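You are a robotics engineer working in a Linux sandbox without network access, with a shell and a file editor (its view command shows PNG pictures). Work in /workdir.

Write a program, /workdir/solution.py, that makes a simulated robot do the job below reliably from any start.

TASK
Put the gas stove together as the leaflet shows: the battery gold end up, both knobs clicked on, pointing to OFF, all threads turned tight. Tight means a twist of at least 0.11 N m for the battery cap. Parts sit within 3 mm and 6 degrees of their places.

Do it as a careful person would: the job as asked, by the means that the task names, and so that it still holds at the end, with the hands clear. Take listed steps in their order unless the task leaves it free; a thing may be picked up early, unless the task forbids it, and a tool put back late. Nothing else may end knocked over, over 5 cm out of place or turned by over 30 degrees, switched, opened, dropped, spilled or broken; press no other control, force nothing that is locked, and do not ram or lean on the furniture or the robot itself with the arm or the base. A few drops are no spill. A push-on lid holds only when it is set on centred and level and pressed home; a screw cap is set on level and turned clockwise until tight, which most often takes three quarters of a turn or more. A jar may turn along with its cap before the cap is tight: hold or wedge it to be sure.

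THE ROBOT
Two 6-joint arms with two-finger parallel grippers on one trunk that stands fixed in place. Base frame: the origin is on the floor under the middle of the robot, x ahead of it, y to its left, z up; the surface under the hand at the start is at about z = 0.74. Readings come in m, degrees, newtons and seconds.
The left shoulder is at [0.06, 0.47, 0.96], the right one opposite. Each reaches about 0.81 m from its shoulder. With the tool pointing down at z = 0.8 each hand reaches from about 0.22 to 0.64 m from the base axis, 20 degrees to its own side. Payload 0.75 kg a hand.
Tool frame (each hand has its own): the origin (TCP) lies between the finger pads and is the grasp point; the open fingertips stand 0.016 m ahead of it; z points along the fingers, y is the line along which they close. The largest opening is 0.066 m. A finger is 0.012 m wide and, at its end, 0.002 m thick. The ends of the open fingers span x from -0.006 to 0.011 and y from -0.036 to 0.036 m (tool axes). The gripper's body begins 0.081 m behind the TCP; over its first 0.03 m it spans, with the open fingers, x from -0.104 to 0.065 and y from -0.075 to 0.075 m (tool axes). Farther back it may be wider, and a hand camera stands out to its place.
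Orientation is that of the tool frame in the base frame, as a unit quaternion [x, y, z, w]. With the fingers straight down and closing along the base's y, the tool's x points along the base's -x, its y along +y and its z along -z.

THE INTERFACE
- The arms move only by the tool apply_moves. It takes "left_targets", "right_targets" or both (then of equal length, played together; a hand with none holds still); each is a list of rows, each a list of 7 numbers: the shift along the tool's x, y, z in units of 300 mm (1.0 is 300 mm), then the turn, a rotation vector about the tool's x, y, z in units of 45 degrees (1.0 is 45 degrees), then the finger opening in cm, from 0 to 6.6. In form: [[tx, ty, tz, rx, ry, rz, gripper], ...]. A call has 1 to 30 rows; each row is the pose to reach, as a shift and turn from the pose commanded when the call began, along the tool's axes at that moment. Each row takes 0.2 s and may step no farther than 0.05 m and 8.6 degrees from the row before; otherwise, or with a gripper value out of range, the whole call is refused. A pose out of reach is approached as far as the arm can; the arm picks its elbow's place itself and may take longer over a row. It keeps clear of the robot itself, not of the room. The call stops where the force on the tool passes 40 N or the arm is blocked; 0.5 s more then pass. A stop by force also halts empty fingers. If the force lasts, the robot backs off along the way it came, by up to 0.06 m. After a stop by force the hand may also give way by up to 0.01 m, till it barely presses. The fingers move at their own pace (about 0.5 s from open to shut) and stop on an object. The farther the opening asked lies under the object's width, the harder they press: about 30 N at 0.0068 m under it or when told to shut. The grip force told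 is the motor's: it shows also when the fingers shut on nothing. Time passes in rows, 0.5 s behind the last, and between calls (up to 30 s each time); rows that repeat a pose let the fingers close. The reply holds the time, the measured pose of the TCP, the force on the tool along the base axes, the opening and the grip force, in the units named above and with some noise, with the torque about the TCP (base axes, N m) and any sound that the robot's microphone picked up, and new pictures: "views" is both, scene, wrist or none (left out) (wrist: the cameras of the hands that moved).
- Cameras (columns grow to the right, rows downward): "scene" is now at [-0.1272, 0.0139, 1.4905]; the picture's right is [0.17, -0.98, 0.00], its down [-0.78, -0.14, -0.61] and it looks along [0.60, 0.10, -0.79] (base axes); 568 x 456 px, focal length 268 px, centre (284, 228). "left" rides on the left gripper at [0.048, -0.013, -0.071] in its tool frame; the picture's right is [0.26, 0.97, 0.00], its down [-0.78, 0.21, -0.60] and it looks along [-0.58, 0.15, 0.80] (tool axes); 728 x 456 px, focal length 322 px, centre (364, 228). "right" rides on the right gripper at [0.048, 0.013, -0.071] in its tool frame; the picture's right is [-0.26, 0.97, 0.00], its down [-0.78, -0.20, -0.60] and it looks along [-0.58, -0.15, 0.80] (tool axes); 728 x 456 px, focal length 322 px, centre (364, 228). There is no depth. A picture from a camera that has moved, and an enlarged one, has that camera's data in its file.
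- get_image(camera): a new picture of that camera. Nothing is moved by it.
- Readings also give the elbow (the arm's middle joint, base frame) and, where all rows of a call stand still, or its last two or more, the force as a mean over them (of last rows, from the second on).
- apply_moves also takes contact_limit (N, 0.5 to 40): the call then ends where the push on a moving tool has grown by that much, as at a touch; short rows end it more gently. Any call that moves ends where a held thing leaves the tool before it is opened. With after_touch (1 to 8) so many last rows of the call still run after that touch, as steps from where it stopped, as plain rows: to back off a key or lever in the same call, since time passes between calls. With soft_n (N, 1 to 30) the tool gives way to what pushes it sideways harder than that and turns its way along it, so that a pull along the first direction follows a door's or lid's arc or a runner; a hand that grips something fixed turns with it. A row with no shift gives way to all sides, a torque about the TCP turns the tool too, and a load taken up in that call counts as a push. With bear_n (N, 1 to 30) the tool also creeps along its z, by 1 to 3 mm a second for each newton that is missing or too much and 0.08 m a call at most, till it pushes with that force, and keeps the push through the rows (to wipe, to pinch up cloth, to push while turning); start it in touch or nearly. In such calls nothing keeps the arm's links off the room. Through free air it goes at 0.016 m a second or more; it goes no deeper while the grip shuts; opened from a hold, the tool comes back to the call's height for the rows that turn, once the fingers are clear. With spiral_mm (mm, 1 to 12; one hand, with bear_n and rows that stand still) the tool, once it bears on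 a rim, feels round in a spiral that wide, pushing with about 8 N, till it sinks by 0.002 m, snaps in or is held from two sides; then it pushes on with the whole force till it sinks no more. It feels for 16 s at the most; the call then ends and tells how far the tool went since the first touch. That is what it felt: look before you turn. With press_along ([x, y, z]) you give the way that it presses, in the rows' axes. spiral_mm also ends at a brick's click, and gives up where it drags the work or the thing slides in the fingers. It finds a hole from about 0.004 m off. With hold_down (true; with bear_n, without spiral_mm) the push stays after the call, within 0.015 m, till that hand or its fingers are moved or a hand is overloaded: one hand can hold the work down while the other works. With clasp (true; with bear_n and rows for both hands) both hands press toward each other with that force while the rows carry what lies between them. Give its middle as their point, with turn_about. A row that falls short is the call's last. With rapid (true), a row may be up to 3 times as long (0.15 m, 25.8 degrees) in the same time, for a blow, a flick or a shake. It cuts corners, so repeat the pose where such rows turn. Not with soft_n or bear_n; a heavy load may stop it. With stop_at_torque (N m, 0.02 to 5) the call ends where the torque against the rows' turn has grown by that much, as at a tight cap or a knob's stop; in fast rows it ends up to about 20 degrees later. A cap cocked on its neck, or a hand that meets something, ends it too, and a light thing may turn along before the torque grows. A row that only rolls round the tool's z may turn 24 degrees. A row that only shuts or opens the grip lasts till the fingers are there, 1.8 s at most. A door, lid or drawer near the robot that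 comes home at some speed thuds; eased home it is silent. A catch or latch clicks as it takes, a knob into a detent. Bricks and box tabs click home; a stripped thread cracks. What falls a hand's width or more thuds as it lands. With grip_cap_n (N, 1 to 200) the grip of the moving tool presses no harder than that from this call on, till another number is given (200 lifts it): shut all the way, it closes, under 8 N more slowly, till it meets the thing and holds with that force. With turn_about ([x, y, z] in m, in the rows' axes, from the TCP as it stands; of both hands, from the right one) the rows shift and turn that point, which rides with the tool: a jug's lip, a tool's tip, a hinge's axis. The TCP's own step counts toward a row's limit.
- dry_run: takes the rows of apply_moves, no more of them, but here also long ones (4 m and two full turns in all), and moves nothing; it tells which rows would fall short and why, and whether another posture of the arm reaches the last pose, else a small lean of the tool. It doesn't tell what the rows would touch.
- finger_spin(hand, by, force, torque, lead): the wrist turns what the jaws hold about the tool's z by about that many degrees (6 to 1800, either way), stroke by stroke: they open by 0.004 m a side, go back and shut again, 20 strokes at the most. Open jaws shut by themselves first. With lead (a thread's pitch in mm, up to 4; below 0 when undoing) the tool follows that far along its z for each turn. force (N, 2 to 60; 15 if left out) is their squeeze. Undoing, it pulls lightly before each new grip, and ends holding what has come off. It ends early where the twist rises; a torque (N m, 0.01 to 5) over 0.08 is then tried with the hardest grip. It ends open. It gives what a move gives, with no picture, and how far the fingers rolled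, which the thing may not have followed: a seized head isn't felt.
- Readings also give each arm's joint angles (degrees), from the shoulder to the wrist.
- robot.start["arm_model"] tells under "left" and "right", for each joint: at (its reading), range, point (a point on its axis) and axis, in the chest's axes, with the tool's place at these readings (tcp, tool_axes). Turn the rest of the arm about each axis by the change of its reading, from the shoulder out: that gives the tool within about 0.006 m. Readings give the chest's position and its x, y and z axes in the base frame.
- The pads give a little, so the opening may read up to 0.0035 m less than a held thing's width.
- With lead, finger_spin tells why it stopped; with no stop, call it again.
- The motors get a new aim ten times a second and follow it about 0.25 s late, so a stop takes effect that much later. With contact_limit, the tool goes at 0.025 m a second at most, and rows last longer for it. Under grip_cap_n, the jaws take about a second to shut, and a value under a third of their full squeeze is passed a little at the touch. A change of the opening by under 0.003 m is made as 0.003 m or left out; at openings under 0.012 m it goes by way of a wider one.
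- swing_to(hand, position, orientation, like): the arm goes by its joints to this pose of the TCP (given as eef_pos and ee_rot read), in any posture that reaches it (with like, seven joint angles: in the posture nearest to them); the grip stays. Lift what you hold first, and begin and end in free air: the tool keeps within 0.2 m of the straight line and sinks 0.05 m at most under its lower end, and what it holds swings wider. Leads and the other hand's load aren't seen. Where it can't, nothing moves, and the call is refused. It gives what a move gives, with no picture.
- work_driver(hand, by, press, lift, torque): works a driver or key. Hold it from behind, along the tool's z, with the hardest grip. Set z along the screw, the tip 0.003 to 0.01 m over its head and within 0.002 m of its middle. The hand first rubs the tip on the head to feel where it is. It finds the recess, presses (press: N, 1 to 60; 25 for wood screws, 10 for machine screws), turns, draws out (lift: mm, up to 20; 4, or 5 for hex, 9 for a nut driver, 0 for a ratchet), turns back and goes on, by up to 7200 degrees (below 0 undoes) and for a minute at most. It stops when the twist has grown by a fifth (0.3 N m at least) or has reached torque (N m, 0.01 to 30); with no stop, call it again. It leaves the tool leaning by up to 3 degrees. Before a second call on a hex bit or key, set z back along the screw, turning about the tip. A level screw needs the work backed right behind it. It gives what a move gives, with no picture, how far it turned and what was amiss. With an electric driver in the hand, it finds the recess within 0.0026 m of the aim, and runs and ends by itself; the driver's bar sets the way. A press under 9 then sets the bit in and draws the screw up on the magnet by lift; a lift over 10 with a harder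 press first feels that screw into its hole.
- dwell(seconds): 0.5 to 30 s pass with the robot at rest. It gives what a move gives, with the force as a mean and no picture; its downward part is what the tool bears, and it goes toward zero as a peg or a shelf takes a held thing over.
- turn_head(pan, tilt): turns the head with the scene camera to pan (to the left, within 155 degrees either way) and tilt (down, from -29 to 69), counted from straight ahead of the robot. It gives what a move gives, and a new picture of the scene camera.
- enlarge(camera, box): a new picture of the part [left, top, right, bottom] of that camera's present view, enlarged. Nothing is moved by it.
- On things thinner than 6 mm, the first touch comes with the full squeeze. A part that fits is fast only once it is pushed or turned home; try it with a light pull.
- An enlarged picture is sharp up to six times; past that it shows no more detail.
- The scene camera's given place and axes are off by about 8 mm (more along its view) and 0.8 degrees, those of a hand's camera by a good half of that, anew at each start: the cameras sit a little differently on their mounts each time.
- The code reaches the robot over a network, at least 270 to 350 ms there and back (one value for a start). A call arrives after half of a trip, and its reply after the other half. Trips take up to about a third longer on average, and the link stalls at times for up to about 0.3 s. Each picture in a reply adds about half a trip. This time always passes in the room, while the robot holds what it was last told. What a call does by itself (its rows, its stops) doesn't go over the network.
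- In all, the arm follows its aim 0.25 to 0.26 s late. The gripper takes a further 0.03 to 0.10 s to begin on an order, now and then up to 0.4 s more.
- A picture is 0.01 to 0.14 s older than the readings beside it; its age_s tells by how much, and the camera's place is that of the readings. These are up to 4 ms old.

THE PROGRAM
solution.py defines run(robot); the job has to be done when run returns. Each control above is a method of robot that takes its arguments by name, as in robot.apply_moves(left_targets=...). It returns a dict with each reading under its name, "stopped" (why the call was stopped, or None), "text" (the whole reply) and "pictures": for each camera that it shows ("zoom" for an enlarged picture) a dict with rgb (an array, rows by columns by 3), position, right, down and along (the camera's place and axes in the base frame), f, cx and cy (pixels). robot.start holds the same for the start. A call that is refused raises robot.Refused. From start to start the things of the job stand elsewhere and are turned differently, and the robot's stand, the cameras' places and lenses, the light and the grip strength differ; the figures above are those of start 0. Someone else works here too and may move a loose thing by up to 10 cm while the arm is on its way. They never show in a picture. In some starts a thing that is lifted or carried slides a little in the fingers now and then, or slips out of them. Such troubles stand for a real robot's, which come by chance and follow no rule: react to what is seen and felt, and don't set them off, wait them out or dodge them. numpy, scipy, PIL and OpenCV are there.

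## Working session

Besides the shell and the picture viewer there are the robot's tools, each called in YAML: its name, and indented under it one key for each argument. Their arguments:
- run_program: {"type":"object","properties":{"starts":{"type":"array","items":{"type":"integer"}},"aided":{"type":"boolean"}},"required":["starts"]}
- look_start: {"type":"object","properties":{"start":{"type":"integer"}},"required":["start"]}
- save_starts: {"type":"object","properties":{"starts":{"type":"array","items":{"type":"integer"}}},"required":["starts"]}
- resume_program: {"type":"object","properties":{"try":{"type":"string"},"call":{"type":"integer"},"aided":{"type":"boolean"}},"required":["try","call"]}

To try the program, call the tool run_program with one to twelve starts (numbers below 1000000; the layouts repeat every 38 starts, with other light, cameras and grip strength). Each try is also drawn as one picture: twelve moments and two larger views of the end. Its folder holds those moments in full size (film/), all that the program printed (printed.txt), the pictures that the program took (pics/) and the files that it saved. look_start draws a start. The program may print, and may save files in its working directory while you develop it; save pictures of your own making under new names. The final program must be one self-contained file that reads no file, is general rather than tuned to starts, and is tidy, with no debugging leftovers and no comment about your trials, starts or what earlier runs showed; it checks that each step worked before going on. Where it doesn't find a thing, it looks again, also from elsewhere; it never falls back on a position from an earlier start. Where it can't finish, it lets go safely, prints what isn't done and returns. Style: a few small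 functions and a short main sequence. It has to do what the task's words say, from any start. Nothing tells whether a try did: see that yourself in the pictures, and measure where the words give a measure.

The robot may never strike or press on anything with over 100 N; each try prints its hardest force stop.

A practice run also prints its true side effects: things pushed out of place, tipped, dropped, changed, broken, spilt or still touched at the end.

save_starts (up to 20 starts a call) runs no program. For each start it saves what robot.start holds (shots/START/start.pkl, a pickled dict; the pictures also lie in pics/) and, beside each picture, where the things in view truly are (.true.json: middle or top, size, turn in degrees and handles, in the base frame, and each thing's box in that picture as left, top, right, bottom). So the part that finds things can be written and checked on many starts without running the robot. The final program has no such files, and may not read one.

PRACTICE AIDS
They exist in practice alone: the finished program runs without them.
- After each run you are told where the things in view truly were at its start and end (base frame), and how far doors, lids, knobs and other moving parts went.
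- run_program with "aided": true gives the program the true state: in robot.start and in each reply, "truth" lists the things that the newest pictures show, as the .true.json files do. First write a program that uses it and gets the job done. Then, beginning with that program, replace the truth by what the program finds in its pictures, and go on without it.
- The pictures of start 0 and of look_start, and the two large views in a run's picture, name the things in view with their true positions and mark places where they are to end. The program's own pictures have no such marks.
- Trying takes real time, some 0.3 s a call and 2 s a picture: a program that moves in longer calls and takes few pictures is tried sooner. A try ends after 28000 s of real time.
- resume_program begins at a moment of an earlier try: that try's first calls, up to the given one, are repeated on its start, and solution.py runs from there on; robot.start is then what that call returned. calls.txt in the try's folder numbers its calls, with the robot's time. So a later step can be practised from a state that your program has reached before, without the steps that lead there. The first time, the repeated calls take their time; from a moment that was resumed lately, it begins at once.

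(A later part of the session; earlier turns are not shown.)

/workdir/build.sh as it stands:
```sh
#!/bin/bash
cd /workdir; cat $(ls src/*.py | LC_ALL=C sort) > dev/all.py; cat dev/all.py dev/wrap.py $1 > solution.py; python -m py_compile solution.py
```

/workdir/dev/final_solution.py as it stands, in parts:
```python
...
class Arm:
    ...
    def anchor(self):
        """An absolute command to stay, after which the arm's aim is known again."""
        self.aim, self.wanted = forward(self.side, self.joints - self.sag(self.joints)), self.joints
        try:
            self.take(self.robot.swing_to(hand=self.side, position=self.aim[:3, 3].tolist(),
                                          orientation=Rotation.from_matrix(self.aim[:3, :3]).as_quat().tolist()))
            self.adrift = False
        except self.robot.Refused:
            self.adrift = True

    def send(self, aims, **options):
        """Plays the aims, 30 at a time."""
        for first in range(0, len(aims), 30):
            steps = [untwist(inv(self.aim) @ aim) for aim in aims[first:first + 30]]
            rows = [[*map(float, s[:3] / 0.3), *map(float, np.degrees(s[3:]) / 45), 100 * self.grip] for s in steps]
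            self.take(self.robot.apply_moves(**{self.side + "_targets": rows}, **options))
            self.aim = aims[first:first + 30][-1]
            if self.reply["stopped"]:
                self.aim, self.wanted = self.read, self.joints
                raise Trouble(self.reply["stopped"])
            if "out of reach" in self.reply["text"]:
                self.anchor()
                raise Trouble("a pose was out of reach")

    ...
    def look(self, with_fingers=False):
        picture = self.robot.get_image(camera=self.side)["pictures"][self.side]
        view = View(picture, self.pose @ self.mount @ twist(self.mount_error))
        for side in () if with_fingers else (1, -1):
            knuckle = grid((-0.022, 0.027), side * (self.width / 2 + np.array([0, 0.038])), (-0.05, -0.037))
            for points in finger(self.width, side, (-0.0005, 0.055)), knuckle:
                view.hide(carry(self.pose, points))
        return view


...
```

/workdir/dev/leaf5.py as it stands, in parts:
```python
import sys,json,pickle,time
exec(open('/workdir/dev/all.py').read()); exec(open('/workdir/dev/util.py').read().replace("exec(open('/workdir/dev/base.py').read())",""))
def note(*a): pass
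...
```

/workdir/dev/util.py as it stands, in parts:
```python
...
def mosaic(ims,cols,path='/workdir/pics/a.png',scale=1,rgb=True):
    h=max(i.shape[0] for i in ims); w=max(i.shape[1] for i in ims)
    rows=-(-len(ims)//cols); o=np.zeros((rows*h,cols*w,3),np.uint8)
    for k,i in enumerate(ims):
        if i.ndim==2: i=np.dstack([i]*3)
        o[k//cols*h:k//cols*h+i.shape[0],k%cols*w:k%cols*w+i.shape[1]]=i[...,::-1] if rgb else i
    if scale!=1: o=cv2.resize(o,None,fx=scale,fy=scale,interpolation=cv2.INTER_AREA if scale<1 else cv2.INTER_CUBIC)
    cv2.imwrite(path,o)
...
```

run_program:
  starts: [157,159,160,161,162,163,164,165,166,167,169,171]

```text
start 157: the program ran to its end; ended at 2198 s after 1073 calls; force stops 0; side effects: none; picture: runs/026_start157/film.png
truly, at the start (base frame, m): drip ring middle [0.414, -0.3, 0.748], turned -80.0 degrees; large burner base middle [0.262, -0.206, 0.752], turned 126.0 degrees; large flame ring middle [0.38, -0.461, 0.749], turned 47.0 degrees; large burner cap middle [0.283, -0.119, 0.748], turned -176.0 degrees; pan support middle [0.63, -0.363, 0.772], turned -159.0 degrees; drip ring middle [0.562, 0.563, 0.748], turned -119.0 degrees; small burner base middle [0.306, 0.399, 0.752], turned -152.0 degrees; small flame ring middle [0.607, 0.428, 0.749], turned 177.0 degrees; small burner cap middle [0.241, 0.224, 0.748], turned -78.0 degrees; pan support middle [0.755, 0.437, 0.772], turned -179.0 degrees; igniter battery middle [0.262, 0.482, 0.765], turned -161.0 degrees; stove knob middle [0.262, 0.073, 0.754], turned -61.0 degrees; stove knob middle [0.286, 0.136, 0.754], turned -119.0 degrees; battery cap middle [0.245, -0.054, 0.752], turned -94.0 degrees; gas stove middle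 [0.465, 0.089, 0.785], turned -90.0 degrees; stove leaflet middle [0.752, -0.007, 0.873], turned -98.0 degrees
truly, at the end (base frame, m): drip ring middle [0.483, -0.025, 0.818], turned -31.0 degrees; large burner base middle [0.473, 0.244, 0.826], turned 152.0 degrees; large flame ring middle [0.473, 0.244, 0.84], turned 148.0 degrees; large burner cap middle [0.474, 0.244, 0.85], turned 179.0 degrees; pan support middle [0.482, -0.026, 0.835], turned -88.0 degrees; drip ring middle [0.474, 0.243, 0.818], turned -175.0 degrees; small burner base middle [0.482, -0.026, 0.826], turned -124.0 degrees; small flame ring middle [0.483, -0.027, 0.84], turned 164.0 degrees; small burner cap middle [0.483, -0.026, 0.85], turned -14.0 degrees; pan support middle [0.474, 0.243, 0.835], turned -88.0 degrees; stove knob middle [0.355, 0.043, 0.824], turned -90.0 degrees; stove knob middle [0.351, 0.166, 0.824], turned -89.0 degrees; battery cap middle [0.523, 0.11, 0.822], turned 153.0 degrees
battery cap: it is no longer as it was seen
battery cap: it is no longer as it was seen
battery cap: it is no longer as it was seen
battery cap: it is no longer as it was seen
battery cap: a pose was out of reach
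battery cap: it is not fast
The stove is put together.

start 159: the program ran to its end; ended at 1141 s after 690 calls; force stops 0; side effects: none; picture: runs/026_start159/film.png
truly, at the start (base frame, m): drip ring middle [0.407, -0.343, 0.748], turned -93.0 degrees; large burner base middle [0.272, -0.245, 0.752], turned -90.0 degrees; large flame ring middle [0.28, -0.331, 0.749], turned 97.0 degrees; large burner cap middle [0.274, -0.148, 0.748], turned 69.0 degrees; pan support middle [0.612, -0.391, 0.772], turned -155.0 degrees; drip ring middle [0.46, 0.472, 0.748], turned -74.0 degrees; small burner base middle [0.244, 0.323, 0.752], turned 58.0 degrees; small flame ring middle [0.274, 0.41, 0.749], turned 51.0 degrees; small burner cap middle [0.264, 0.205, 0.748], turned -80.0 degrees; pan support middle [0.684, 0.478, 0.772], turned -61.0 degrees; igniter battery middle [0.23, 0.072, 0.765], turned -95.0 degrees; stove knob middle [0.261, -0.009, 0.754], turned 94.0 degrees; stove knob middle [0.282, 0.138, 0.754], turned -7.0 degrees; battery cap middle [0.278, -0.065, 0.752], turned -90.0 degrees; gas stove middle [0.465, 0.039, 0.785], turned -90.0 degrees
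truly, at the end (base frame, m): drip ring middle [0.491, -0.085, 0.818], turned -38.0 degrees; large burner base middle [0.49, 0.186, 0.826], turned -118.0 degrees; large flame ring middle [0.491, 0.186, 0.84], turned -177.0 degrees; large burner cap middle [0.491, 0.186, 0.85], turned 122.0 degrees; pan support middle [0.492, -0.084, 0.835], turned -90.0 degrees; drip ring middle [0.491, 0.185, 0.818], turned -94.0 degrees; small burner base middle [0.491, -0.085, 0.826], turned 126.0 degrees; small flame ring middle [0.492, -0.085, 0.84], turned 89.0 degrees; small burner cap middle [0.492, -0.085, 0.85], turned -127.0 degrees; pan support middle [0.489, 0.186, 0.835], turned -90.0 degrees; stove knob middle [0.365, -0.011, 0.824], turned -91.0 degrees; stove knob middle [0.365, 0.111, 0.824], turned -90.0 degrees; battery cap middle [0.535, 0.05, 0.822], turned -155.0 degrees
large flame ring: stopped in row 9 (right hand): the held thing left the tool; the commanded pose is now the measured one
knob: it is no longer as it was seen
The stove is put together.

start 160: the program ran to its end; ended at 1024 s after 640 calls; force stops 0; side effects: none; picture: runs/026_start160/film.png
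truly, at the start (base frame, m): drip ring middle [0.372, -0.476, 0.748], turned -104.0 degrees; large burner base middle [0.27, -0.177, 0.752], turned -103.0 degrees; large flame ring middle [0.305, -0.314, 0.749], turned 173.0 degrees; large burner cap middle [0.267, -0.064, 0.748], turned 91.0 degrees; pan support middle [0.668, -0.391, 0.772], turned -5.0 degrees; drip ring middle [0.495, 0.504, 0.748], turned 155.0 degrees; small burner base middle [0.374, 0.358, 0.752], turned 19.0 degrees; small flame ring middle [0.264, 0.454, 0.749], turned 172.0 degrees; small burner cap middle [0.246, 0.113, 0.748], turned -141.0 degrees; pan support middle [0.765, 0.39, 0.772], turned -131.0 degrees; igniter battery middle [0.258, 0.178, 0.765], turned -94.0 degrees; stove knob middle [0.218, 0.023, 0.754], turned -95.0 degrees; stove knob middle [0.286, 0.034, 0.754], turned 84.0 degrees; battery cap middle [0.497, -0.34, 0.752], turned -151.0 degrees; gas stove middle [0.465, 0.039, 0.785], turned -90.0 degrees
truly, at the end (base frame, m): drip ring middle [0.491, -0.084, 0.818], turned -32.0 degrees; large burner base middle [0.491, 0.185, 0.826], turned -67.0 degrees; large flame ring middle [0.49, 0.185, 0.84], turned -83.0 degrees; large burner cap middle [0.49, 0.185, 0.85], turned 81.0 degrees; pan support middle [0.49, -0.086, 0.835], turned 0.0 degrees; drip ring middle [0.491, 0.184, 0.818], turned 130.0 degrees; small burner base middle [0.49, -0.084, 0.826], turned 54.0 degrees; small flame ring middle [0.49, -0.084, 0.84], turned -145.0 degrees; small burner cap middle [0.489, -0.085, 0.85], turned 144.0 degrees; pan support middle [0.491, 0.183, 0.835], turned 180.0 degrees; stove knob middle [0.365, -0.011, 0.824], turned -91.0 degrees; stove knob middle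 [0.365, 0.111, 0.824], turned -89.0 degrees; battery cap middle [0.535, 0.05, 0.822], turned -94.0 degrees
The stove is put together.

start 161: the program ran to its end; ended at 2304 s after 1302 calls; force stops 1, the hardest at 40 N; side effects: none; picture: runs/026_start161/film.png
truly, at the start (base frame, m): drip ring middle [0.522, -0.378, 0.748], turned -90.0 degrees; large burner base middle [0.542, -0.52, 0.752], turned 96.0 degrees; large flame ring middle [0.369, -0.298, 0.749], turned -144.0 degrees; large burner cap middle [0.38, -0.205, 0.748], turned -85.0 degrees; pan support middle [0.725, -0.444, 0.772], turned 29.0 degrees; drip ring middle [0.526, 0.481, 0.748], turned -112.0 degrees; small burner base middle [0.452, 0.323, 0.752], turned 39.0 degrees; small flame ring middle [0.378, 0.434, 0.749], turned -90.0 degrees; small burner cap middle [0.368, 0.278, 0.748], turned 44.0 degrees; pan support middle [0.731, 0.39, 0.772], turned 167.0 degrees; igniter battery middle [0.389, 0.094, 0.765], turned -40.0 degrees; stove knob middle [0.369, -0.038, 0.754], turned 12.0 degrees; stove knob middle [0.376, 0.029, 0.754], turned 118.0 degrees; battery cap middle [0.364, -0.142, 0.752], turned 83.0 degrees; gas stove middle [0.565, -0.011, 0.785], turned -90.0 degrees
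truly, at the end (base frame, m): drip ring middle [0.59, -0.134, 0.818], turned -48.0 degrees; large burner base middle [0.59, 0.135, 0.826], turned 169.0 degrees; large flame ring middle [0.59, 0.135, 0.84], turned -89.0 degrees; large burner cap middle [0.589, 0.134, 0.85], turned -25.0 degrees; pan support middle [0.591, -0.133, 0.835], turned 90.0 degrees; drip ring middle [0.591, 0.134, 0.818], turned -176.0 degrees; small burner base middle [0.59, -0.134, 0.826], turned 28.0 degrees; small flame ring middle [0.589, -0.134, 0.84], turned -149.0 degrees; small burner cap middle [0.59, -0.135, 0.85], turned 11.0 degrees; pan support middle [0.591, 0.136, 0.835], turned 89.0 degrees; stove knob middle [0.465, -0.061, 0.824], turned -90.0 degrees; stove knob middle [0.465, 0.061, 0.824], turned -89.0 degrees; battery cap middle [0.635, 0.0, 0.822], turned 164.0 degrees
battery cap: stopped in row 8 (left hand): the force on the tool passed its limit at 40 N (the readings are from after the stop); the commanded pose is now the measured one
drip ring: it does not sit right
drip ring: it does not sit right
large flame ring: something is in the fingers' way
large flame ring: something is in the fingers' way
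large flame ring: something is in the fingers' way
large flame ring: something is in the fingers' way
large burner cap: it does not go in
knob: it does not go in
The stove is put together.

start 162: the program ran to its end; ended at 1151 s after 647 calls; force stops 0; side effects: none; picture: runs/026_start162/film.png
truly, at the start (base frame, m): drip ring middle [0.439, -0.386, 0.748], turned -79.0 degrees; large burner base middle [0.273, -0.265, 0.752], turned 69.0 degrees; large flame ring middle [0.447, -0.527, 0.749], turned 18.0 degrees; large burner cap middle [0.291, -0.433, 0.748], turned -57.0 degrees; pan support middle [0.639, -0.422, 0.772], turned -104.0 degrees; drip ring middle [0.351, 0.385, 0.748], turned -2.0 degrees; small burner base middle [0.38, 0.503, 0.752], turned -112.0 degrees; small flame ring middle [0.285, 0.51, 0.749], turned 3.0 degrees; small burner cap middle [0.253, 0.231, 0.748], turned 134.0 degrees; pan support middle [0.618, 0.401, 0.772], turned 98.0 degrees; igniter battery middle [0.24, 0.099, 0.765], turned 12.0 degrees; stove knob middle [0.265, -0.023, 0.754], turned 58.0 degrees; stove knob middle [0.24, 0.042, 0.754], turned 13.0 degrees; battery cap middle [0.292, -0.092, 0.752], turned -96.0 degrees; gas stove middle [0.465, -0.011, 0.785], turned -90.0 degrees
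truly, at the end (base frame, m): drip ring middle [0.489, -0.135, 0.818], turned -39.0 degrees; large burner base middle [0.491, 0.134, 0.826], turned 160.0 degrees; large flame ring middle [0.491, 0.134, 0.84], turned 98.0 degrees; large burner cap middle [0.491, 0.134, 0.85], turned 98.0 degrees; pan support middle [0.491, -0.134, 0.835], turned -90.0 degrees; drip ring middle [0.491, 0.135, 0.818], turned -25.0 degrees; small burner base middle [0.49, -0.136, 0.826], turned 126.0 degrees; small flame ring middle [0.49, -0.136, 0.84], turned 3.0 degrees; small burner cap middle [0.491, -0.135, 0.85], turned 170.0 degrees; pan support middle [0.489, 0.135, 0.835], turned 90.0 degrees; stove knob middle [0.365, -0.061, 0.824], turned -89.0 degrees; stove knob middle [0.365, 0.061, 0.824], turned -89.0 degrees; battery cap middle [0.535, 0.0, 0.822], turned -64.0 degrees
The stove is put together.

start 163: the program ran to its end; ended at 997 s after 552 calls; force stops 0; side effects: none; picture: runs/026_start163/film.png
truly, at the start (base frame, m): drip ring middle [0.427, -0.372, 0.748], turned -71.0 degrees; large burner base middle [0.262, -0.246, 0.752], turned -170.0 degrees; large flame ring middle [0.267, -0.343, 0.749], turned -60.0 degrees; large burner cap middle [0.241, -0.167, 0.748], turned -95.0 degrees; pan support middle [0.669, -0.385, 0.772], turned -135.0 degrees; drip ring middle [0.479, 0.482, 0.748], turned -30.0 degrees; small burner base middle [0.293, 0.4, 0.752], turned -65.0 degrees; small flame ring middle [0.283, 0.532, 0.749], turned -65.0 degrees; small burner cap middle [0.244, 0.149, 0.748], turned 0.0 degrees; pan support middle [0.718, 0.531, 0.772], turned 162.0 degrees; igniter battery middle [0.353, 0.355,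 0.765], turned -92.0 degrees; stove knob middle [0.262, -0.014, 0.754], turned -48.0 degrees; stove knob middle [0.266, 0.072, 0.754], turned 89.0 degrees; battery cap middle [0.256, -0.094, 0.752], turned -132.0 degrees; gas stove middle [0.465, 0.039, 0.785], turned -90.0 degrees
truly, at the end (base frame, m): drip ring middle [0.49, -0.085, 0.818], turned -14.0 degrees; large burner base middle [0.49, 0.185, 0.826], turned -149.0 degrees; large flame ring middle [0.49, 0.185, 0.84], turned -105.0 degrees; large burner cap middle [0.489, 0.185, 0.85], turned 178.0 degrees; pan support middle [0.49, -0.086, 0.835], turned -90.0 degrees; drip ring middle [0.491, 0.184, 0.818], turned -48.0 degrees; small burner base middle [0.49, -0.085, 0.826], turned -27.0 degrees; small flame ring middle [0.491, -0.084, 0.84], turned 153.0 degrees; small burner cap middle [0.491, -0.084, 0.85], turned -61.0 degrees; pan support middle [0.491, 0.184, 0.835], turned 90.0 degrees; stove knob middle [0.365, -0.011, 0.824], turned -89.0 degrees; stove knob middle [0.365, 0.111, 0.824], turned -89.0 degrees; battery cap middle [0.535, 0.05, 0.822], turned 143.0 degrees
The stove is put together.

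start 164: the program ran to its end; ended at 1143 s after 675 calls; force stops 0; side effects: none; picture: runs/026_start164/film.png
truly, at the start (base frame, m): drip ring middle [0.456, -0.485, 0.748], turned 10.0 degrees; large burner base middle [0.334, -0.321, 0.752], turned -172.0 degrees; large flame ring middle [0.314, -0.412, 0.749], turned 91.0 degrees; large burner cap middle [0.336, -0.208, 0.748], turned 76.0 degrees; pan support middle [0.659, -0.422, 0.772], turned -102.0 degrees; drip ring middle [0.425, 0.497, 0.748], turned -172.0 degrees; small burner base middle [0.374, 0.306, 0.752], turned -141.0 degrees; small flame ring middle [0.282, 0.417, 0.749], turned -90.0 degrees; small burner cap middle [0.303, 0.177, 0.748], turned -7.0 degrees; pan support middle [0.747, 0.409, 0.772], turned 65.0 degrees; igniter battery middle [0.317, 0.105, 0.765], turned 126.0 degrees; stove knob middle [0.295, -0.038, 0.754], turned 149.0 degrees; stove knob middle [0.335, 0.029, 0.754], turned -104.0 degrees; battery cap middle [0.323, -0.105, 0.752], turned -115.0 degrees; gas stove middle [0.515, -0.011, 0.785], turned -90.0 degrees
truly, at the end (base frame, m): drip ring middle [0.541, -0.135, 0.818], turned 63.0 degrees; large burner base middle [0.541, 0.134, 0.826], turned -159.0 degrees; large flame ring middle [0.54, 0.134, 0.84], turned -176.0 degrees; large burner cap middle [0.539, 0.134, 0.85], turned 131.0 degrees; pan support middle [0.541, -0.137, 0.835], turned -90.0 degrees; drip ring middle [0.54, 0.134, 0.818], turned 119.0 degrees; small burner base middle [0.54, -0.135, 0.826], turned -153.0 degrees; small flame ring middle [0.54, -0.135, 0.84], turned -60.0 degrees; small burner cap middle [0.54, -0.135, 0.85], turned -73.0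 degrees; pan support middle [0.54, 0.134, 0.835], turned 0.0 degrees; stove knob middle [0.415, -0.061, 0.824], turned -91.0 degrees; stove knob middle [0.415, 0.061, 0.824], turned -91.0 degrees; battery cap middle [0.585, 0.0, 0.822], turned -105.0 degrees
The stove is put together.

start 165: the program ran to its end; ended at 1257 s after 757 calls; force stops 0; side effects: none; picture: runs/026_start165/film.png
truly, at the start (base frame, m): drip ring middle [0.468, -0.373, 0.748], turned -82.0 degrees; large burner base middle [0.463, -0.516, 0.752], turned -58.0 degrees; large flame ring middle [0.319, -0.367, 0.749], turned 167.0 degrees; large burner cap middle [0.299, -0.196, 0.748], turned -36.0 degrees; pan support middle [0.724, -0.415, 0.772], turned -96.0 degrees; drip ring middle [0.456, 0.369, 0.748], turned -157.0 degrees; small burner base middle [0.325, 0.313, 0.752], turned 67.0 degrees; small flame ring middle [0.624, 0.32, 0.749], turned -36.0 degrees; small burner cap middle [0.333, 0.175, 0.748], turned 152.0 degrees; pan support middle [0.782, 0.31, 0.772], turned -170.0 degrees; igniter battery middle [0.333, 0.117, 0.765], turned 174.0 degrees; stove knob middle [0.311, -0.048, 0.754], turned 156.0 degrees; stove knob middle [0.336, 0.028, 0.754], turned 15.0 degrees; battery cap middle [0.293, -0.121, 0.752], turned -83.0 degrees; gas stove middle [0.515, -0.011, 0.785], turned -90.0 degrees
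truly, at the end (base frame, m): drip ring middle [0.539, -0.135, 0.818], turned -75.0 degrees; large burner base middle [0.541, 0.135, 0.826], turned 17.0 degrees; large flame ring middle [0.54, 0.135, 0.84], turned -115.0 degrees; large burner cap middle [0.54, 0.135, 0.85], turned -15.0 degrees; pan support middle [0.541, -0.135, 0.835], turned -89.0 degrees; drip ring middle [0.539, 0.136, 0.818], turned -180.0 degrees; small burner base middle [0.54, -0.135, 0.826], turned 35.0 degrees; small flame ring middle [0.539, -0.135, 0.84], turned -75.0 degrees; small burner cap middle [0.539, -0.135, 0.85], turned 164.0 degrees; pan support middle [0.54, 0.135, 0.835], turned -179.0 degrees; stove knob middle [0.415, -0.061, 0.824], turned -91.0 degrees; stove knob middle [0.415, 0.061, 0.824], turned -89.0 degrees; battery cap middle [0.585, 0.0, 0.822], turned -76.0 degrees
small base: stopped in row 5 (left hand): the held thing left the tool; the commanded pose is now the measured one
small flame ring: stopped in row 7 (right hand): the held thing left the tool; the commanded pose is now the measured one
The stove is put together.

start 166: the program ran to its end; ended at 1119 s after 635 calls; force stops 0; side effects: none; picture: runs/026_start166/film.png
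truly, at the start (base frame, m): drip ring middle [0.488, -0.407, 0.748], turned -92.0 degrees; large burner base middle [0.379, -0.553, 0.752], turned 119.0 degrees; large flame ring middle [0.324, -0.386, 0.749], turned 84.0 degrees; large burner cap middle [0.333, -0.265, 0.748], turned -125.0 degrees; pan support middle [0.68, -0.5, 0.772], turned 4.0 degrees; drip ring middle [0.448, 0.34, 0.748], turned -84.0 degrees; small burner base middle [0.305, 0.473, 0.752], turned 46.0 degrees; small flame ring middle [0.416, 0.463, 0.749], turned 7.0 degrees; small burner cap middle [0.338, 0.143, 0.748], turned -57.0 degrees; pan support middle [0.794, 0.324, 0.772], turned 129.0 degrees; igniter battery middle [0.312, 0.29, 0.765], turned -125.0 degrees; stove knob middle [0.321, 0.234, 0.754], turned 72.0 degrees; stove knob middle [0.289, -0.025, 0.754], turned -16.0 degrees; battery cap middle [0.315, -0.134, 0.752], turned 31.0 degrees; gas stove middle [0.515, -0.061, 0.785], turned -90.0 degrees
truly, at the end (base frame, m): drip ring middle [0.54, -0.185, 0.818], turned -97.0 degrees; large burner base middle [0.54, 0.084, 0.826], turned 122.0 degrees; large flame ring middle [0.54, 0.083, 0.84], turned 165.0 degrees; large burner cap middle [0.54, 0.082, 0.85], turned -23.0 degrees; pan support middle [0.541, -0.185, 0.835], turned 90.0 degrees; drip ring middle [0.541, 0.084, 0.818], turned -162.0 degrees; small burner base middle [0.54, -0.186, 0.826], turned -6.0 degrees; small flame ring middle [0.539, -0.186, 0.84], turned -48.0 degrees; small burner cap middle [0.539, -0.186, 0.85], turned -63.0 degrees; pan support middle [0.541, 0.084, 0.835], turned 90.0 degrees; stove knob middle [0.415, 0.011, 0.824], turned -90.0 degrees; stove knob middle [0.415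, -0.112, 0.824], turned -89.0 degrees; battery cap middle [0.585, -0.05, 0.822], turned 61.0 degrees
drip ring: stopped in row 5 (left hand): the held thing left the tool; the commanded pose is now the measured one
The stove is put together.

start 167: the program ran to its end; ended at 1226 s after 733 calls; force stops 0; side effects: none; picture: runs/026_start167/film.png
truly, at the start (base frame, m): drip ring middle [0.556, -0.371, 0.748], turned -174.0 degrees; large burner base middle [0.369, -0.506, 0.752], turned -76.0 degrees; large flame ring middle [0.372, -0.353, 0.749], turned -91.0 degrees; large burner cap middle [0.386, -0.195, 0.748], turned -19.0 degrees; pan support middle [0.742, -0.336, 0.772], turned 10.0 degrees; drip ring middle [0.489, 0.458, 0.748], turned 84.0 degrees; small burner base middle [0.368, 0.392, 0.752], turned -146.0 degrees; small flame ring middle [0.403, 0.604, 0.749], turned 62.0 degrees; small burner cap middle [0.38, 0.269, 0.748], turned -16.0 degrees; pan support middle [0.705, 0.509, 0.772], turned -137.0 degrees; igniter battery middle [0.329, 0.044, 0.765], turned 171.0 degrees; stove knob middle [0.386, 0.048, 0.754], turned 147.0 degrees; stove knob middle [0.358, 0.157, 0.754], turned 156.0 degrees; battery cap middle [0.363, -0.037, 0.752], turned -6.0 degrees; gas stove middle [0.565, 0.039, 0.785], turned -90.0 degrees
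truly, at the end (base frame, m): drip ring middle [0.591, -0.084, 0.818], turned -105.0 degrees; large burner base middle [0.59, 0.186, 0.826], turned -14.0 degrees; large flame ring middle [0.591, 0.185, 0.84], turned -26.0 degrees; large burner cap middle [0.591, 0.185, 0.85], turned 10.0 degrees; pan support middle [0.589, -0.084, 0.835], turned 0.0 degrees; drip ring middle [0.59, 0.184, 0.818], turned 46.0 degrees; small burner base middle [0.59, -0.084, 0.826], turned 109.0 degrees; small flame ring middle [0.591, -0.083, 0.84], turned -67.0 degrees; small burner cap middle [0.59, -0.083, 0.85], turned -74.0 degrees; pan support middle [0.59, 0.186, 0.835], turned -180.0 degrees; stove knob middle [0.465, -0.011, 0.824], turned -90.0 degrees; stove knob middle [0.465, 0.111, 0.824], turned -89.0 degrees; battery cap middle [0.635, 0.05, 0.822], turned -46.0 degrees
small flame ring: it is no longer as it was seen
The stove is put together.

start 169: the program ran to its end; ended at 1405 s after 850 calls; force stops 0; side effects: none; picture: runs/026_start169/film.png
truly, at the start (base frame, m): drip ring middle [0.533, -0.398, 0.748], turned -117.0 degrees; large burner base middle [0.357, -0.32, 0.752], turned 76.0 degrees; large flame ring middle [0.352, -0.53, 0.749], turned 143.0 degrees; large burner cap middle [0.378, -0.223, 0.748], turned -1.0 degrees; pan support middle [0.753, -0.421, 0.772], turned 116.0 degrees; drip ring middle [0.483, 0.349, 0.748], turned -98.0 degrees; small burner base middle [0.608, 0.513, 0.752], turned 142.0 degrees; small flame ring middle [0.35, 0.318, 0.749], turned -122.0 degrees; small burner cap middle [0.5, 0.514, 0.748], turned -140.0 degrees; pan support middle [0.781, 0.401, 0.772], turned -116.0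 degrees; igniter battery middle [0.395, 0.238, 0.765], turned -70.0 degrees; stove knob middle [0.366, 0.103, 0.754], turned 31.0 degrees; stove knob middle [0.358, 0.182, 0.754], turned 135.0 degrees; battery cap middle [0.373, -0.09, 0.752], turned -125.0 degrees; gas stove middle [0.565, -0.011, 0.785], turned -90.0 degrees
truly, at the end (base frame, m): drip ring middle [0.591, -0.134, 0.818], turned -61.0 degrees; large burner base middle [0.591, 0.135, 0.826], turned 85.0 degrees; large flame ring middle [0.591, 0.135, 0.84], turned -138.0 degrees; large burner cap middle [0.591, 0.135, 0.85], turned 29.0 degrees; pan support middle [0.59, -0.136, 0.835], turned -179.0 degrees; drip ring middle [0.591, 0.135, 0.818], turned -129.0 degrees; small burner base middle [0.589, -0.135, 0.826], turned 65.0 degrees; small flame ring middle [0.59, -0.135, 0.84], turned -115.0 degrees; small burner cap middle [0.59, -0.136, 0.85], turned 134.0 degrees; pan support middle [0.59, 0.134, 0.835], turned 179.0 degrees; stove knob middle [0.465, -0.061, 0.824], turned -88.0 degrees; stove knob middle [0.465, 0.061, 0.824], turned -90.0 degrees; battery cap middle [0.635, 0.0, 0.822], turned -168.0 degrees
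large base: stopped in row 6 (left hand): the held thing left the tool; the commanded pose is now the measured one
small flame ring: stopped in row 8 (left hand): the held thing left the tool; the commanded pose is now the measured one
knob: it is no longer as it was seen
The stove is put together.

start 171: the program ran to its end; ended at 985 s after 588 calls; force stops 0; side effects: none; picture: runs/026_start171/film.png
truly, at the start (base frame, m): drip ring middle [0.417, -0.319, 0.748], turned -74.0 degrees; large burner base middle [0.259, -0.243, 0.752], turned 156.0 degrees; large flame ring middle [0.324, -0.471, 0.749], turned -16.0 degrees; large burner cap middle [0.268, -0.158, 0.748], turned -80.0 degrees; pan support middle [0.696, -0.362, 0.772], turned 143.0 degrees; drip ring middle [0.434, 0.487, 0.748], turned 89.0 degrees; small burner base middle [0.26, 0.424, 0.752], turned 180.0 degrees; small flame ring middle [0.262, 0.512, 0.749], turned -22.0 degrees; small burner cap middle [0.512, 0.344, 0.748], turned -18.0 degrees; pan support middle [0.646, 0.509, 0.772], turned -160.0 degrees; igniter battery middle [0.248, 0.351, 0.765], turned -88.0 degrees; stove knob middle [0.268, 0.102, 0.754], turned -132.0 degrees; stove knob middle [0.272, -0.087, 0.754], turned -117.0 degrees; battery cap middle [0.279, -0.017, 0.752], turned 88.0 degrees; gas stove middle [0.465, 0.039, 0.785], turned -90.0 degrees
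truly, at the end (base frame, m): drip ring middle [0.491, -0.084, 0.818], turned -21.0 degrees; large burner base middle [0.491, 0.185, 0.826], turned 133.0 degrees; large flame ring middle [0.491, 0.184, 0.84], turned 122.0 degrees; large burner cap middle [0.491, 0.184, 0.85], turned -25.0 degrees; pan support middle [0.49, -0.086, 0.835], turned 180.0 degrees; drip ring middle [0.491, 0.184, 0.818], turned 69.0 degrees; small burner base middle [0.49, -0.086, 0.826], turned -115.0 degrees; small flame ring middle [0.489, -0.087, 0.84], turned 167.0 degrees; small burner cap middle [0.489, -0.087, 0.85], turned -11.0 degrees; pan support middle [0.491, 0.184, 0.835], turned 180.0 degrees; stove knob middle [0.365, 0.111, 0.824], turned -89.0 degrees; stove knob middle [0.365, -0.012, 0.824], turned -90.0 degrees; battery cap middle [0.535, 0.05, 0.822], turned 51.0 degrees
The stove is put together.
```

View /workdir/runs/026_start157/film.png

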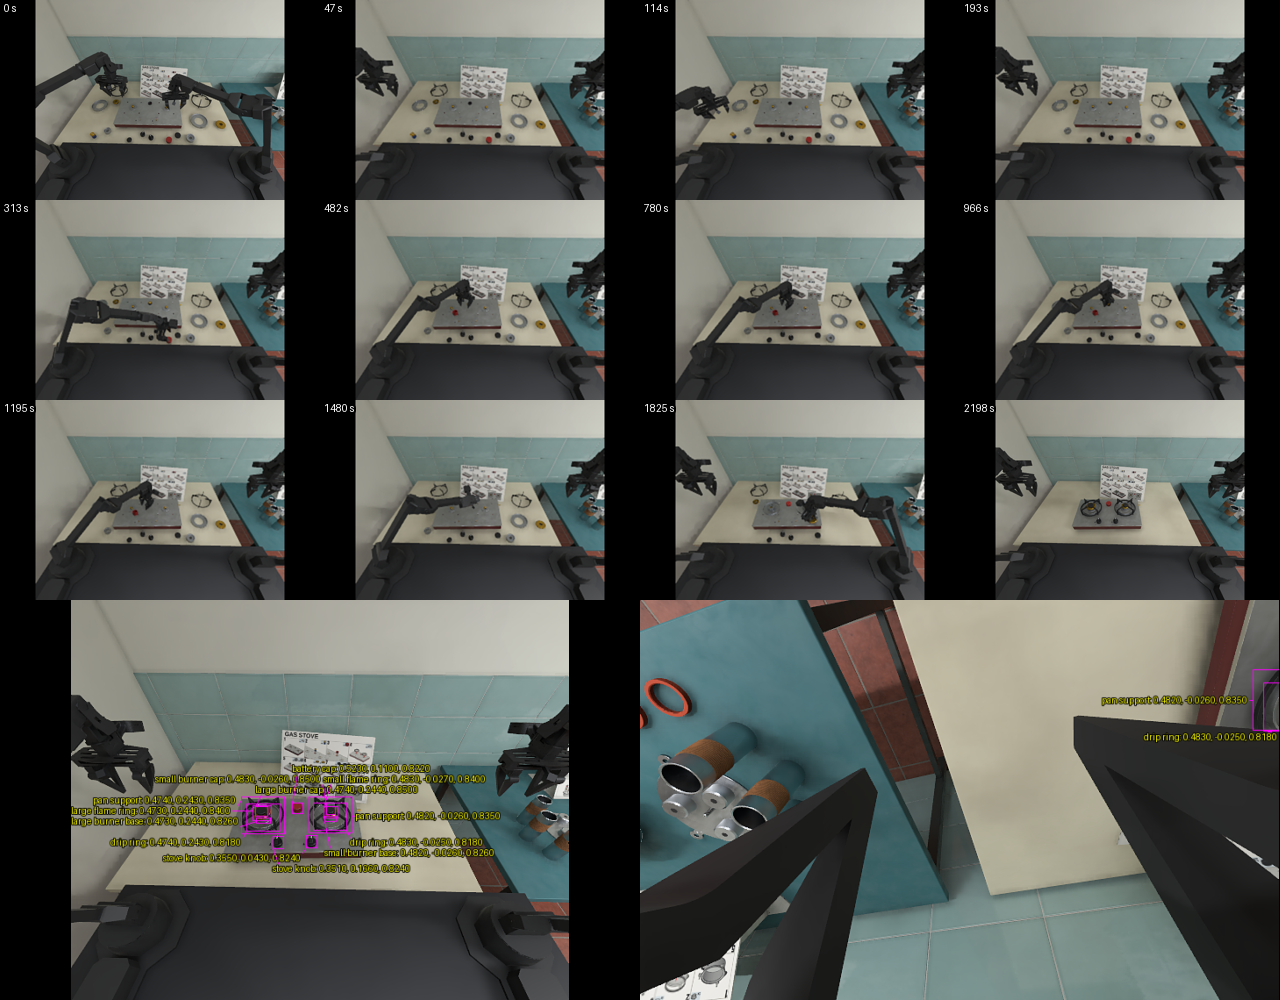

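View /workdir/runs/026_start161/film.png

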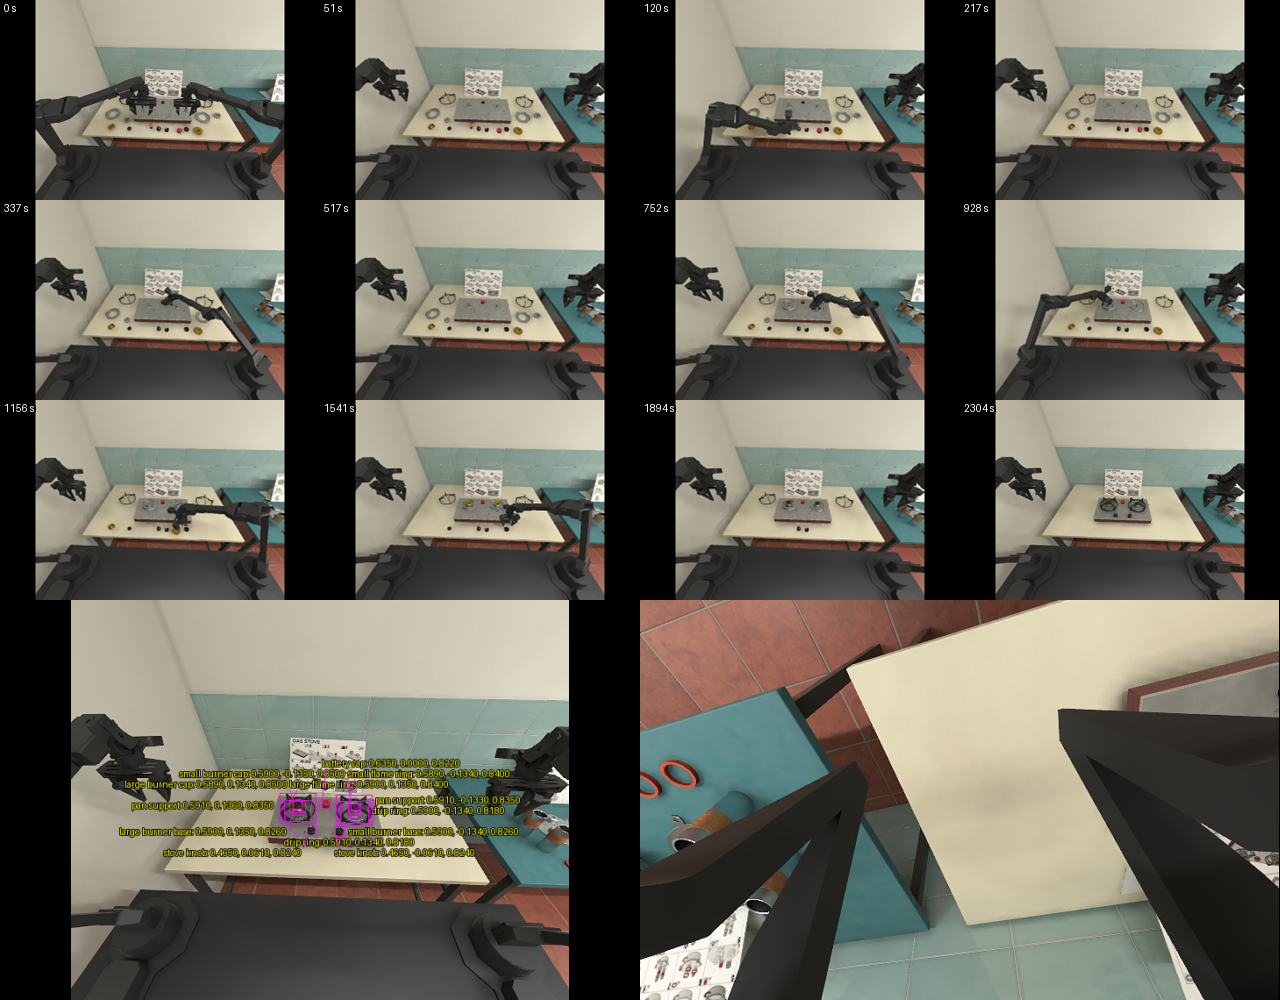

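```bash
cd /workdir && ls runs/026_start157 && ls runs/026_start157/pics | wc -l && ls runs/026_start157/pics | head -70 | tr '\n' ' ' && cat dev/util.py && awk '{printf "%s ", $4}' runs/026_start157/calls.txt | sed 's/apply_moves/m/g; s/get_image/I/g; s/enlarge/z/g; s/swing_to/S/g' | tr -d ' ' | cut -c1-700
```

```text
calls.txt
film
film.png
pics
printed.txt
solution.py
434
000_left.json 000_left.png 000_right.json 000_right.png 000_scene.json 000_scene.png 006_scene.json 006_scene.png 007_zoom.json 007_zoom.png 008_zoom.json 008_zoom.png 009_zoom.json 009_zoom.png 011_left.json 011_left.png 013_left.json 013_left.png 015_left.json 015_left.png 018_left.json 018_left.png 020_left.json 020_left.png 023_left.json 023_left.png 025_left.json 025_left.png 028_left.json 028_left.png 030_left.json 030_left.png 033_left.json 033_left.png 035_left.json 035_left.png 039_right.json 039_right.png 040_right.json 040_right.png 043_right.json 043_right.png 045_right.json 045_right.png 048_right.json 048_right.png 050_right.json 050_right.png 053_right.json 053_right.png 055_right.json 055_right.png 058_right.json 058_right.png 060_right.json 060_right.png 063_right.json 063_right.png 066_zoom.json 066_zoom.png 067_zoom.json 067_zoom.png 068_zoom.json 068_zoom.png 069_zoom.json 069_zoom.png 070_zoom.json 070_zoom.png 071_zoom.json 071_zoom.png exec(open('/workdir/dev/base.py').read())
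import glob, json, os, sys
np.set_printoptions(suppress=True,linewidth=200,precision=2)
def load(p): return pickle.load(open(glob.glob(p)[-1]+'/log.pkl','rb'))
def rectify(pic,c,z,half=(.16,.28),res=.0005):
    X,Y=np.meshgrid(np.arange(half[0],-half[0],-res),np.arange(half[1],-half[1],-res),indexing='ij')
    uv=proj(pic,np.stack([X+c[0],Y+c[1],0*X+z],-1)).astype(np.float32)
    return cv2.remap(pic['rgb'],uv[...,0]-.5,uv[...,1]-.5,cv2.INTER_CUBIC)
def mosaic(ims,cols,path='/workdir/pics/a.png',scale=1,rgb=True):
    h=max(i.shape[0] for i in ims); w=max(i.shape[1] for i in ims)
    rows=-(-len(ims)//cols); o=np.zeros((rows*h,cols*w,3),np.uint8)
    for k,i in enumerate(ims):
        if i.ndim==2: i=np.dstack([i]*3)
        o[k//cols*h:k//cols*h+i.shape[0],k%cols*w:k%cols*w+i.shape[1]]=i[...,::-1] if rgb else i
    if scale!=1: o=cv2.resize(o,None,fx=scale,fy=scale,interpolation=cv2.INTER_AREA if scale<1 else cv2.INTER_CUBIC)
    cv2.imwrite(path,o)
import zlib
def loadrun(p):
    d=sorted(glob.glob(p if '/' in p else '/workdir/runs/'+p))[-1]
    L=pickle.load(open(d+'/log.pkl','rb')); idx={}
    cache=d+'/crc.pkl'
    if os.path.exists(cache): idx=pickle.load(open(cache,'rb'))
    else:
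        for f in glob.glob(d+'/pics/*.png'):
            idx[zlib.crc32(np.ascontiguousarray(cv2.imread(f)[...,::-1]).tobytes())]=f
        try: pickle.dump(idx,open(cache,'wb'))
        except OSError: pass
    for n,kw,r in L:
        for p in r['pictures'].values(): p['file']=idx.get(p['crc'])
    return L
def getpic(L,i,key=None):
    ps=L[i][2]['pictures']; p=dict(ps[key] if key else list(ps.values())[0])
    p['rgb']=np.ascontiguousarray(cv2.imread(p['file'])[...,::-1]); return p
SSmmIzzzmIImImImImImImImImImImmIImImImImImImImImImImzzzzzzzzzzzzmmmImmmmmmImmmmmmmmmmzzzzzzzmImmmmmzzzzzzmImmImmmmmzzzzzzmImmImmmmmzzzzzzmImmImmmmmzzzzzzmImmImmmmSmmmmmzzzzzzmImmImmmmmmmImmmmmmmmmmmmmmmmmmmmmmmmmmmmmmmmmmmmmmmmmmmmmmmmmmmmmmmmmmmmmmmmmmmmmmmmmmmmmmmmmmmmmmmmmmmmmmmmmmmmmmmmmmmmmmmmmmmmmmmmmmmmmmmmmmmmmmmmmmmmmmmmmmmmmmmmmmmmmmmmmmmmmmmmmmmmmmmmmmmmmmmmmmmmmmmmmmmmmmmmmmmmmmmmmmmmmmmmmmmmmmmmmmmmmmmmmmmmmmmmmmmmmmmmmmmmmmmmmmmmmmmmmmmmmmmmmmmmmmmmmmmmmmmmmmmmmmmmmmmmmmmmmmmmmmmmmmmmmmmmmmmmmmmmmmmmmmmmmmmmmmmmmmmmmmmmmmmmmmmmmmmmmmmmmmmmmmzzzzzzmImImImmmmmmmmImmmmmmmmmImmmmmmmImmmmmmmmmmmmmmmmmmmmmmmmmmmmmmmmmmmmmmmmmmmmmmmmmmmmmmmmmmmzzzzzzzmImmmmmmmmmmImmmmmmmmmmzzzzzzzmImm
```

```bash
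cd /workdir && export OMP_NUM_THREADS=1 && ls runs/026_start157/pics | grep -E "(left|right).png" | tr '\n' ' ' | cut -c330-900; sed -n '170,200p' runs/026_start157/calls.txt | tr '\n' ';'; cat > dev/pv.py <<'E'
import sys,glob,cv2,numpy as np
exec(open('/workdir/dev/util.py').read())
ims=[]
for c in sys.argv[2:]:
    f=glob.glob('/workdir/runs/%s/pics/%03d_*.png'%(sys.argv[1],int(c)))[0]; im=cv2.imread(f); im=(255*(im/255.)**.75).astype('u1')
    cv2.putText(im,c,(5,25),0,.9,(0,255,255),2); ims.append(im)
mosaic(ims,3 if len(ims)>4 else 2,scale=.65 if len(ims)>4 else .9,rgb=False)
E
```

```text
eft.png 093_left.png 1021_left.png 1029_left.png 1047_right.png 1058_right.png 1079_left.png 1089_left.png 1113_left.png 1123_left.png 115_left.png 129_right.png 133_left.png 148_right.png 152_left.png 166_right.png 170_left.png 184_right.png 188_left.png 208_right.png 211_left.png 220_left.png 627_left.png 629_left.png 632_left.png 641_left.png 651_left.png 659_left.png 729_left.png 740_left.png 760_right.png 769_right.png 787_right.png 795_right.png 805_left.png 815_left.png 839_left.png 849_left.png 871_right.png 879_right.png 889_left.png 898_left.png 919_left.
170 322.5 s enlarge;171 322.9 s enlarge;172 323.4 s enlarge;173 323.9 s enlarge;174 324.3 s enlarge;175 329.8 s apply_moves;176 330.1 s get_image;177 337.7 s apply_moves;178 344.0 s apply_moves;179 344.3 s get_image;180 345.8 s apply_moves;181 347.1 s apply_moves;182 348.1 s apply_moves;183 349.5 s apply_moves;184 350.5 s apply_moves;185 352.6 s apply_moves;186 357.1 s apply_moves;187 357.4 s get_image;188 360.0 s apply_moves;189 361.1 s apply_moves;190 362.1 s apply_moves;191 363.1 s apply_moves;192 364.1 s apply_moves;193 365.2 s apply_moves;194 367.6 s apply_moves;195 370.4 s apply_moves;196 372.0 s apply_moves;197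 374.8 s apply_moves;198 376.4 s apply_moves;199 377.9 s apply_moves;200 380.9 s apply_moves;
```

```bash
cd /workdir && export OMP_NUM_THREADS=1 && python dev/pv.py 026_start157 115 129 133 170 184 188 208 211 220
```

```text
(no output)
```

View /workdir/pics/a.png

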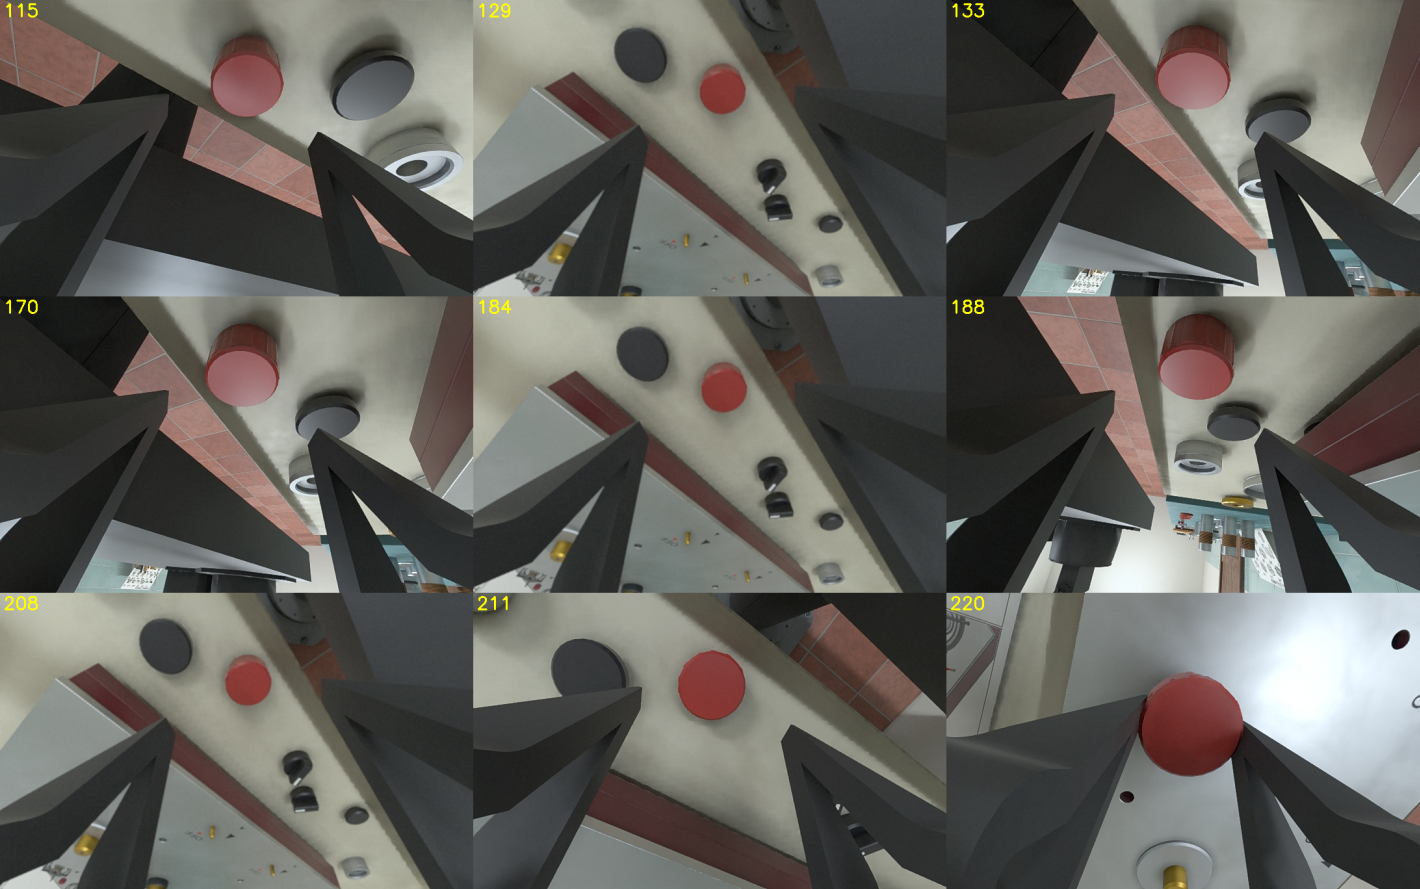

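```bash
cd /workdir && ./build.sh && echo ok
```

```text
ok
```

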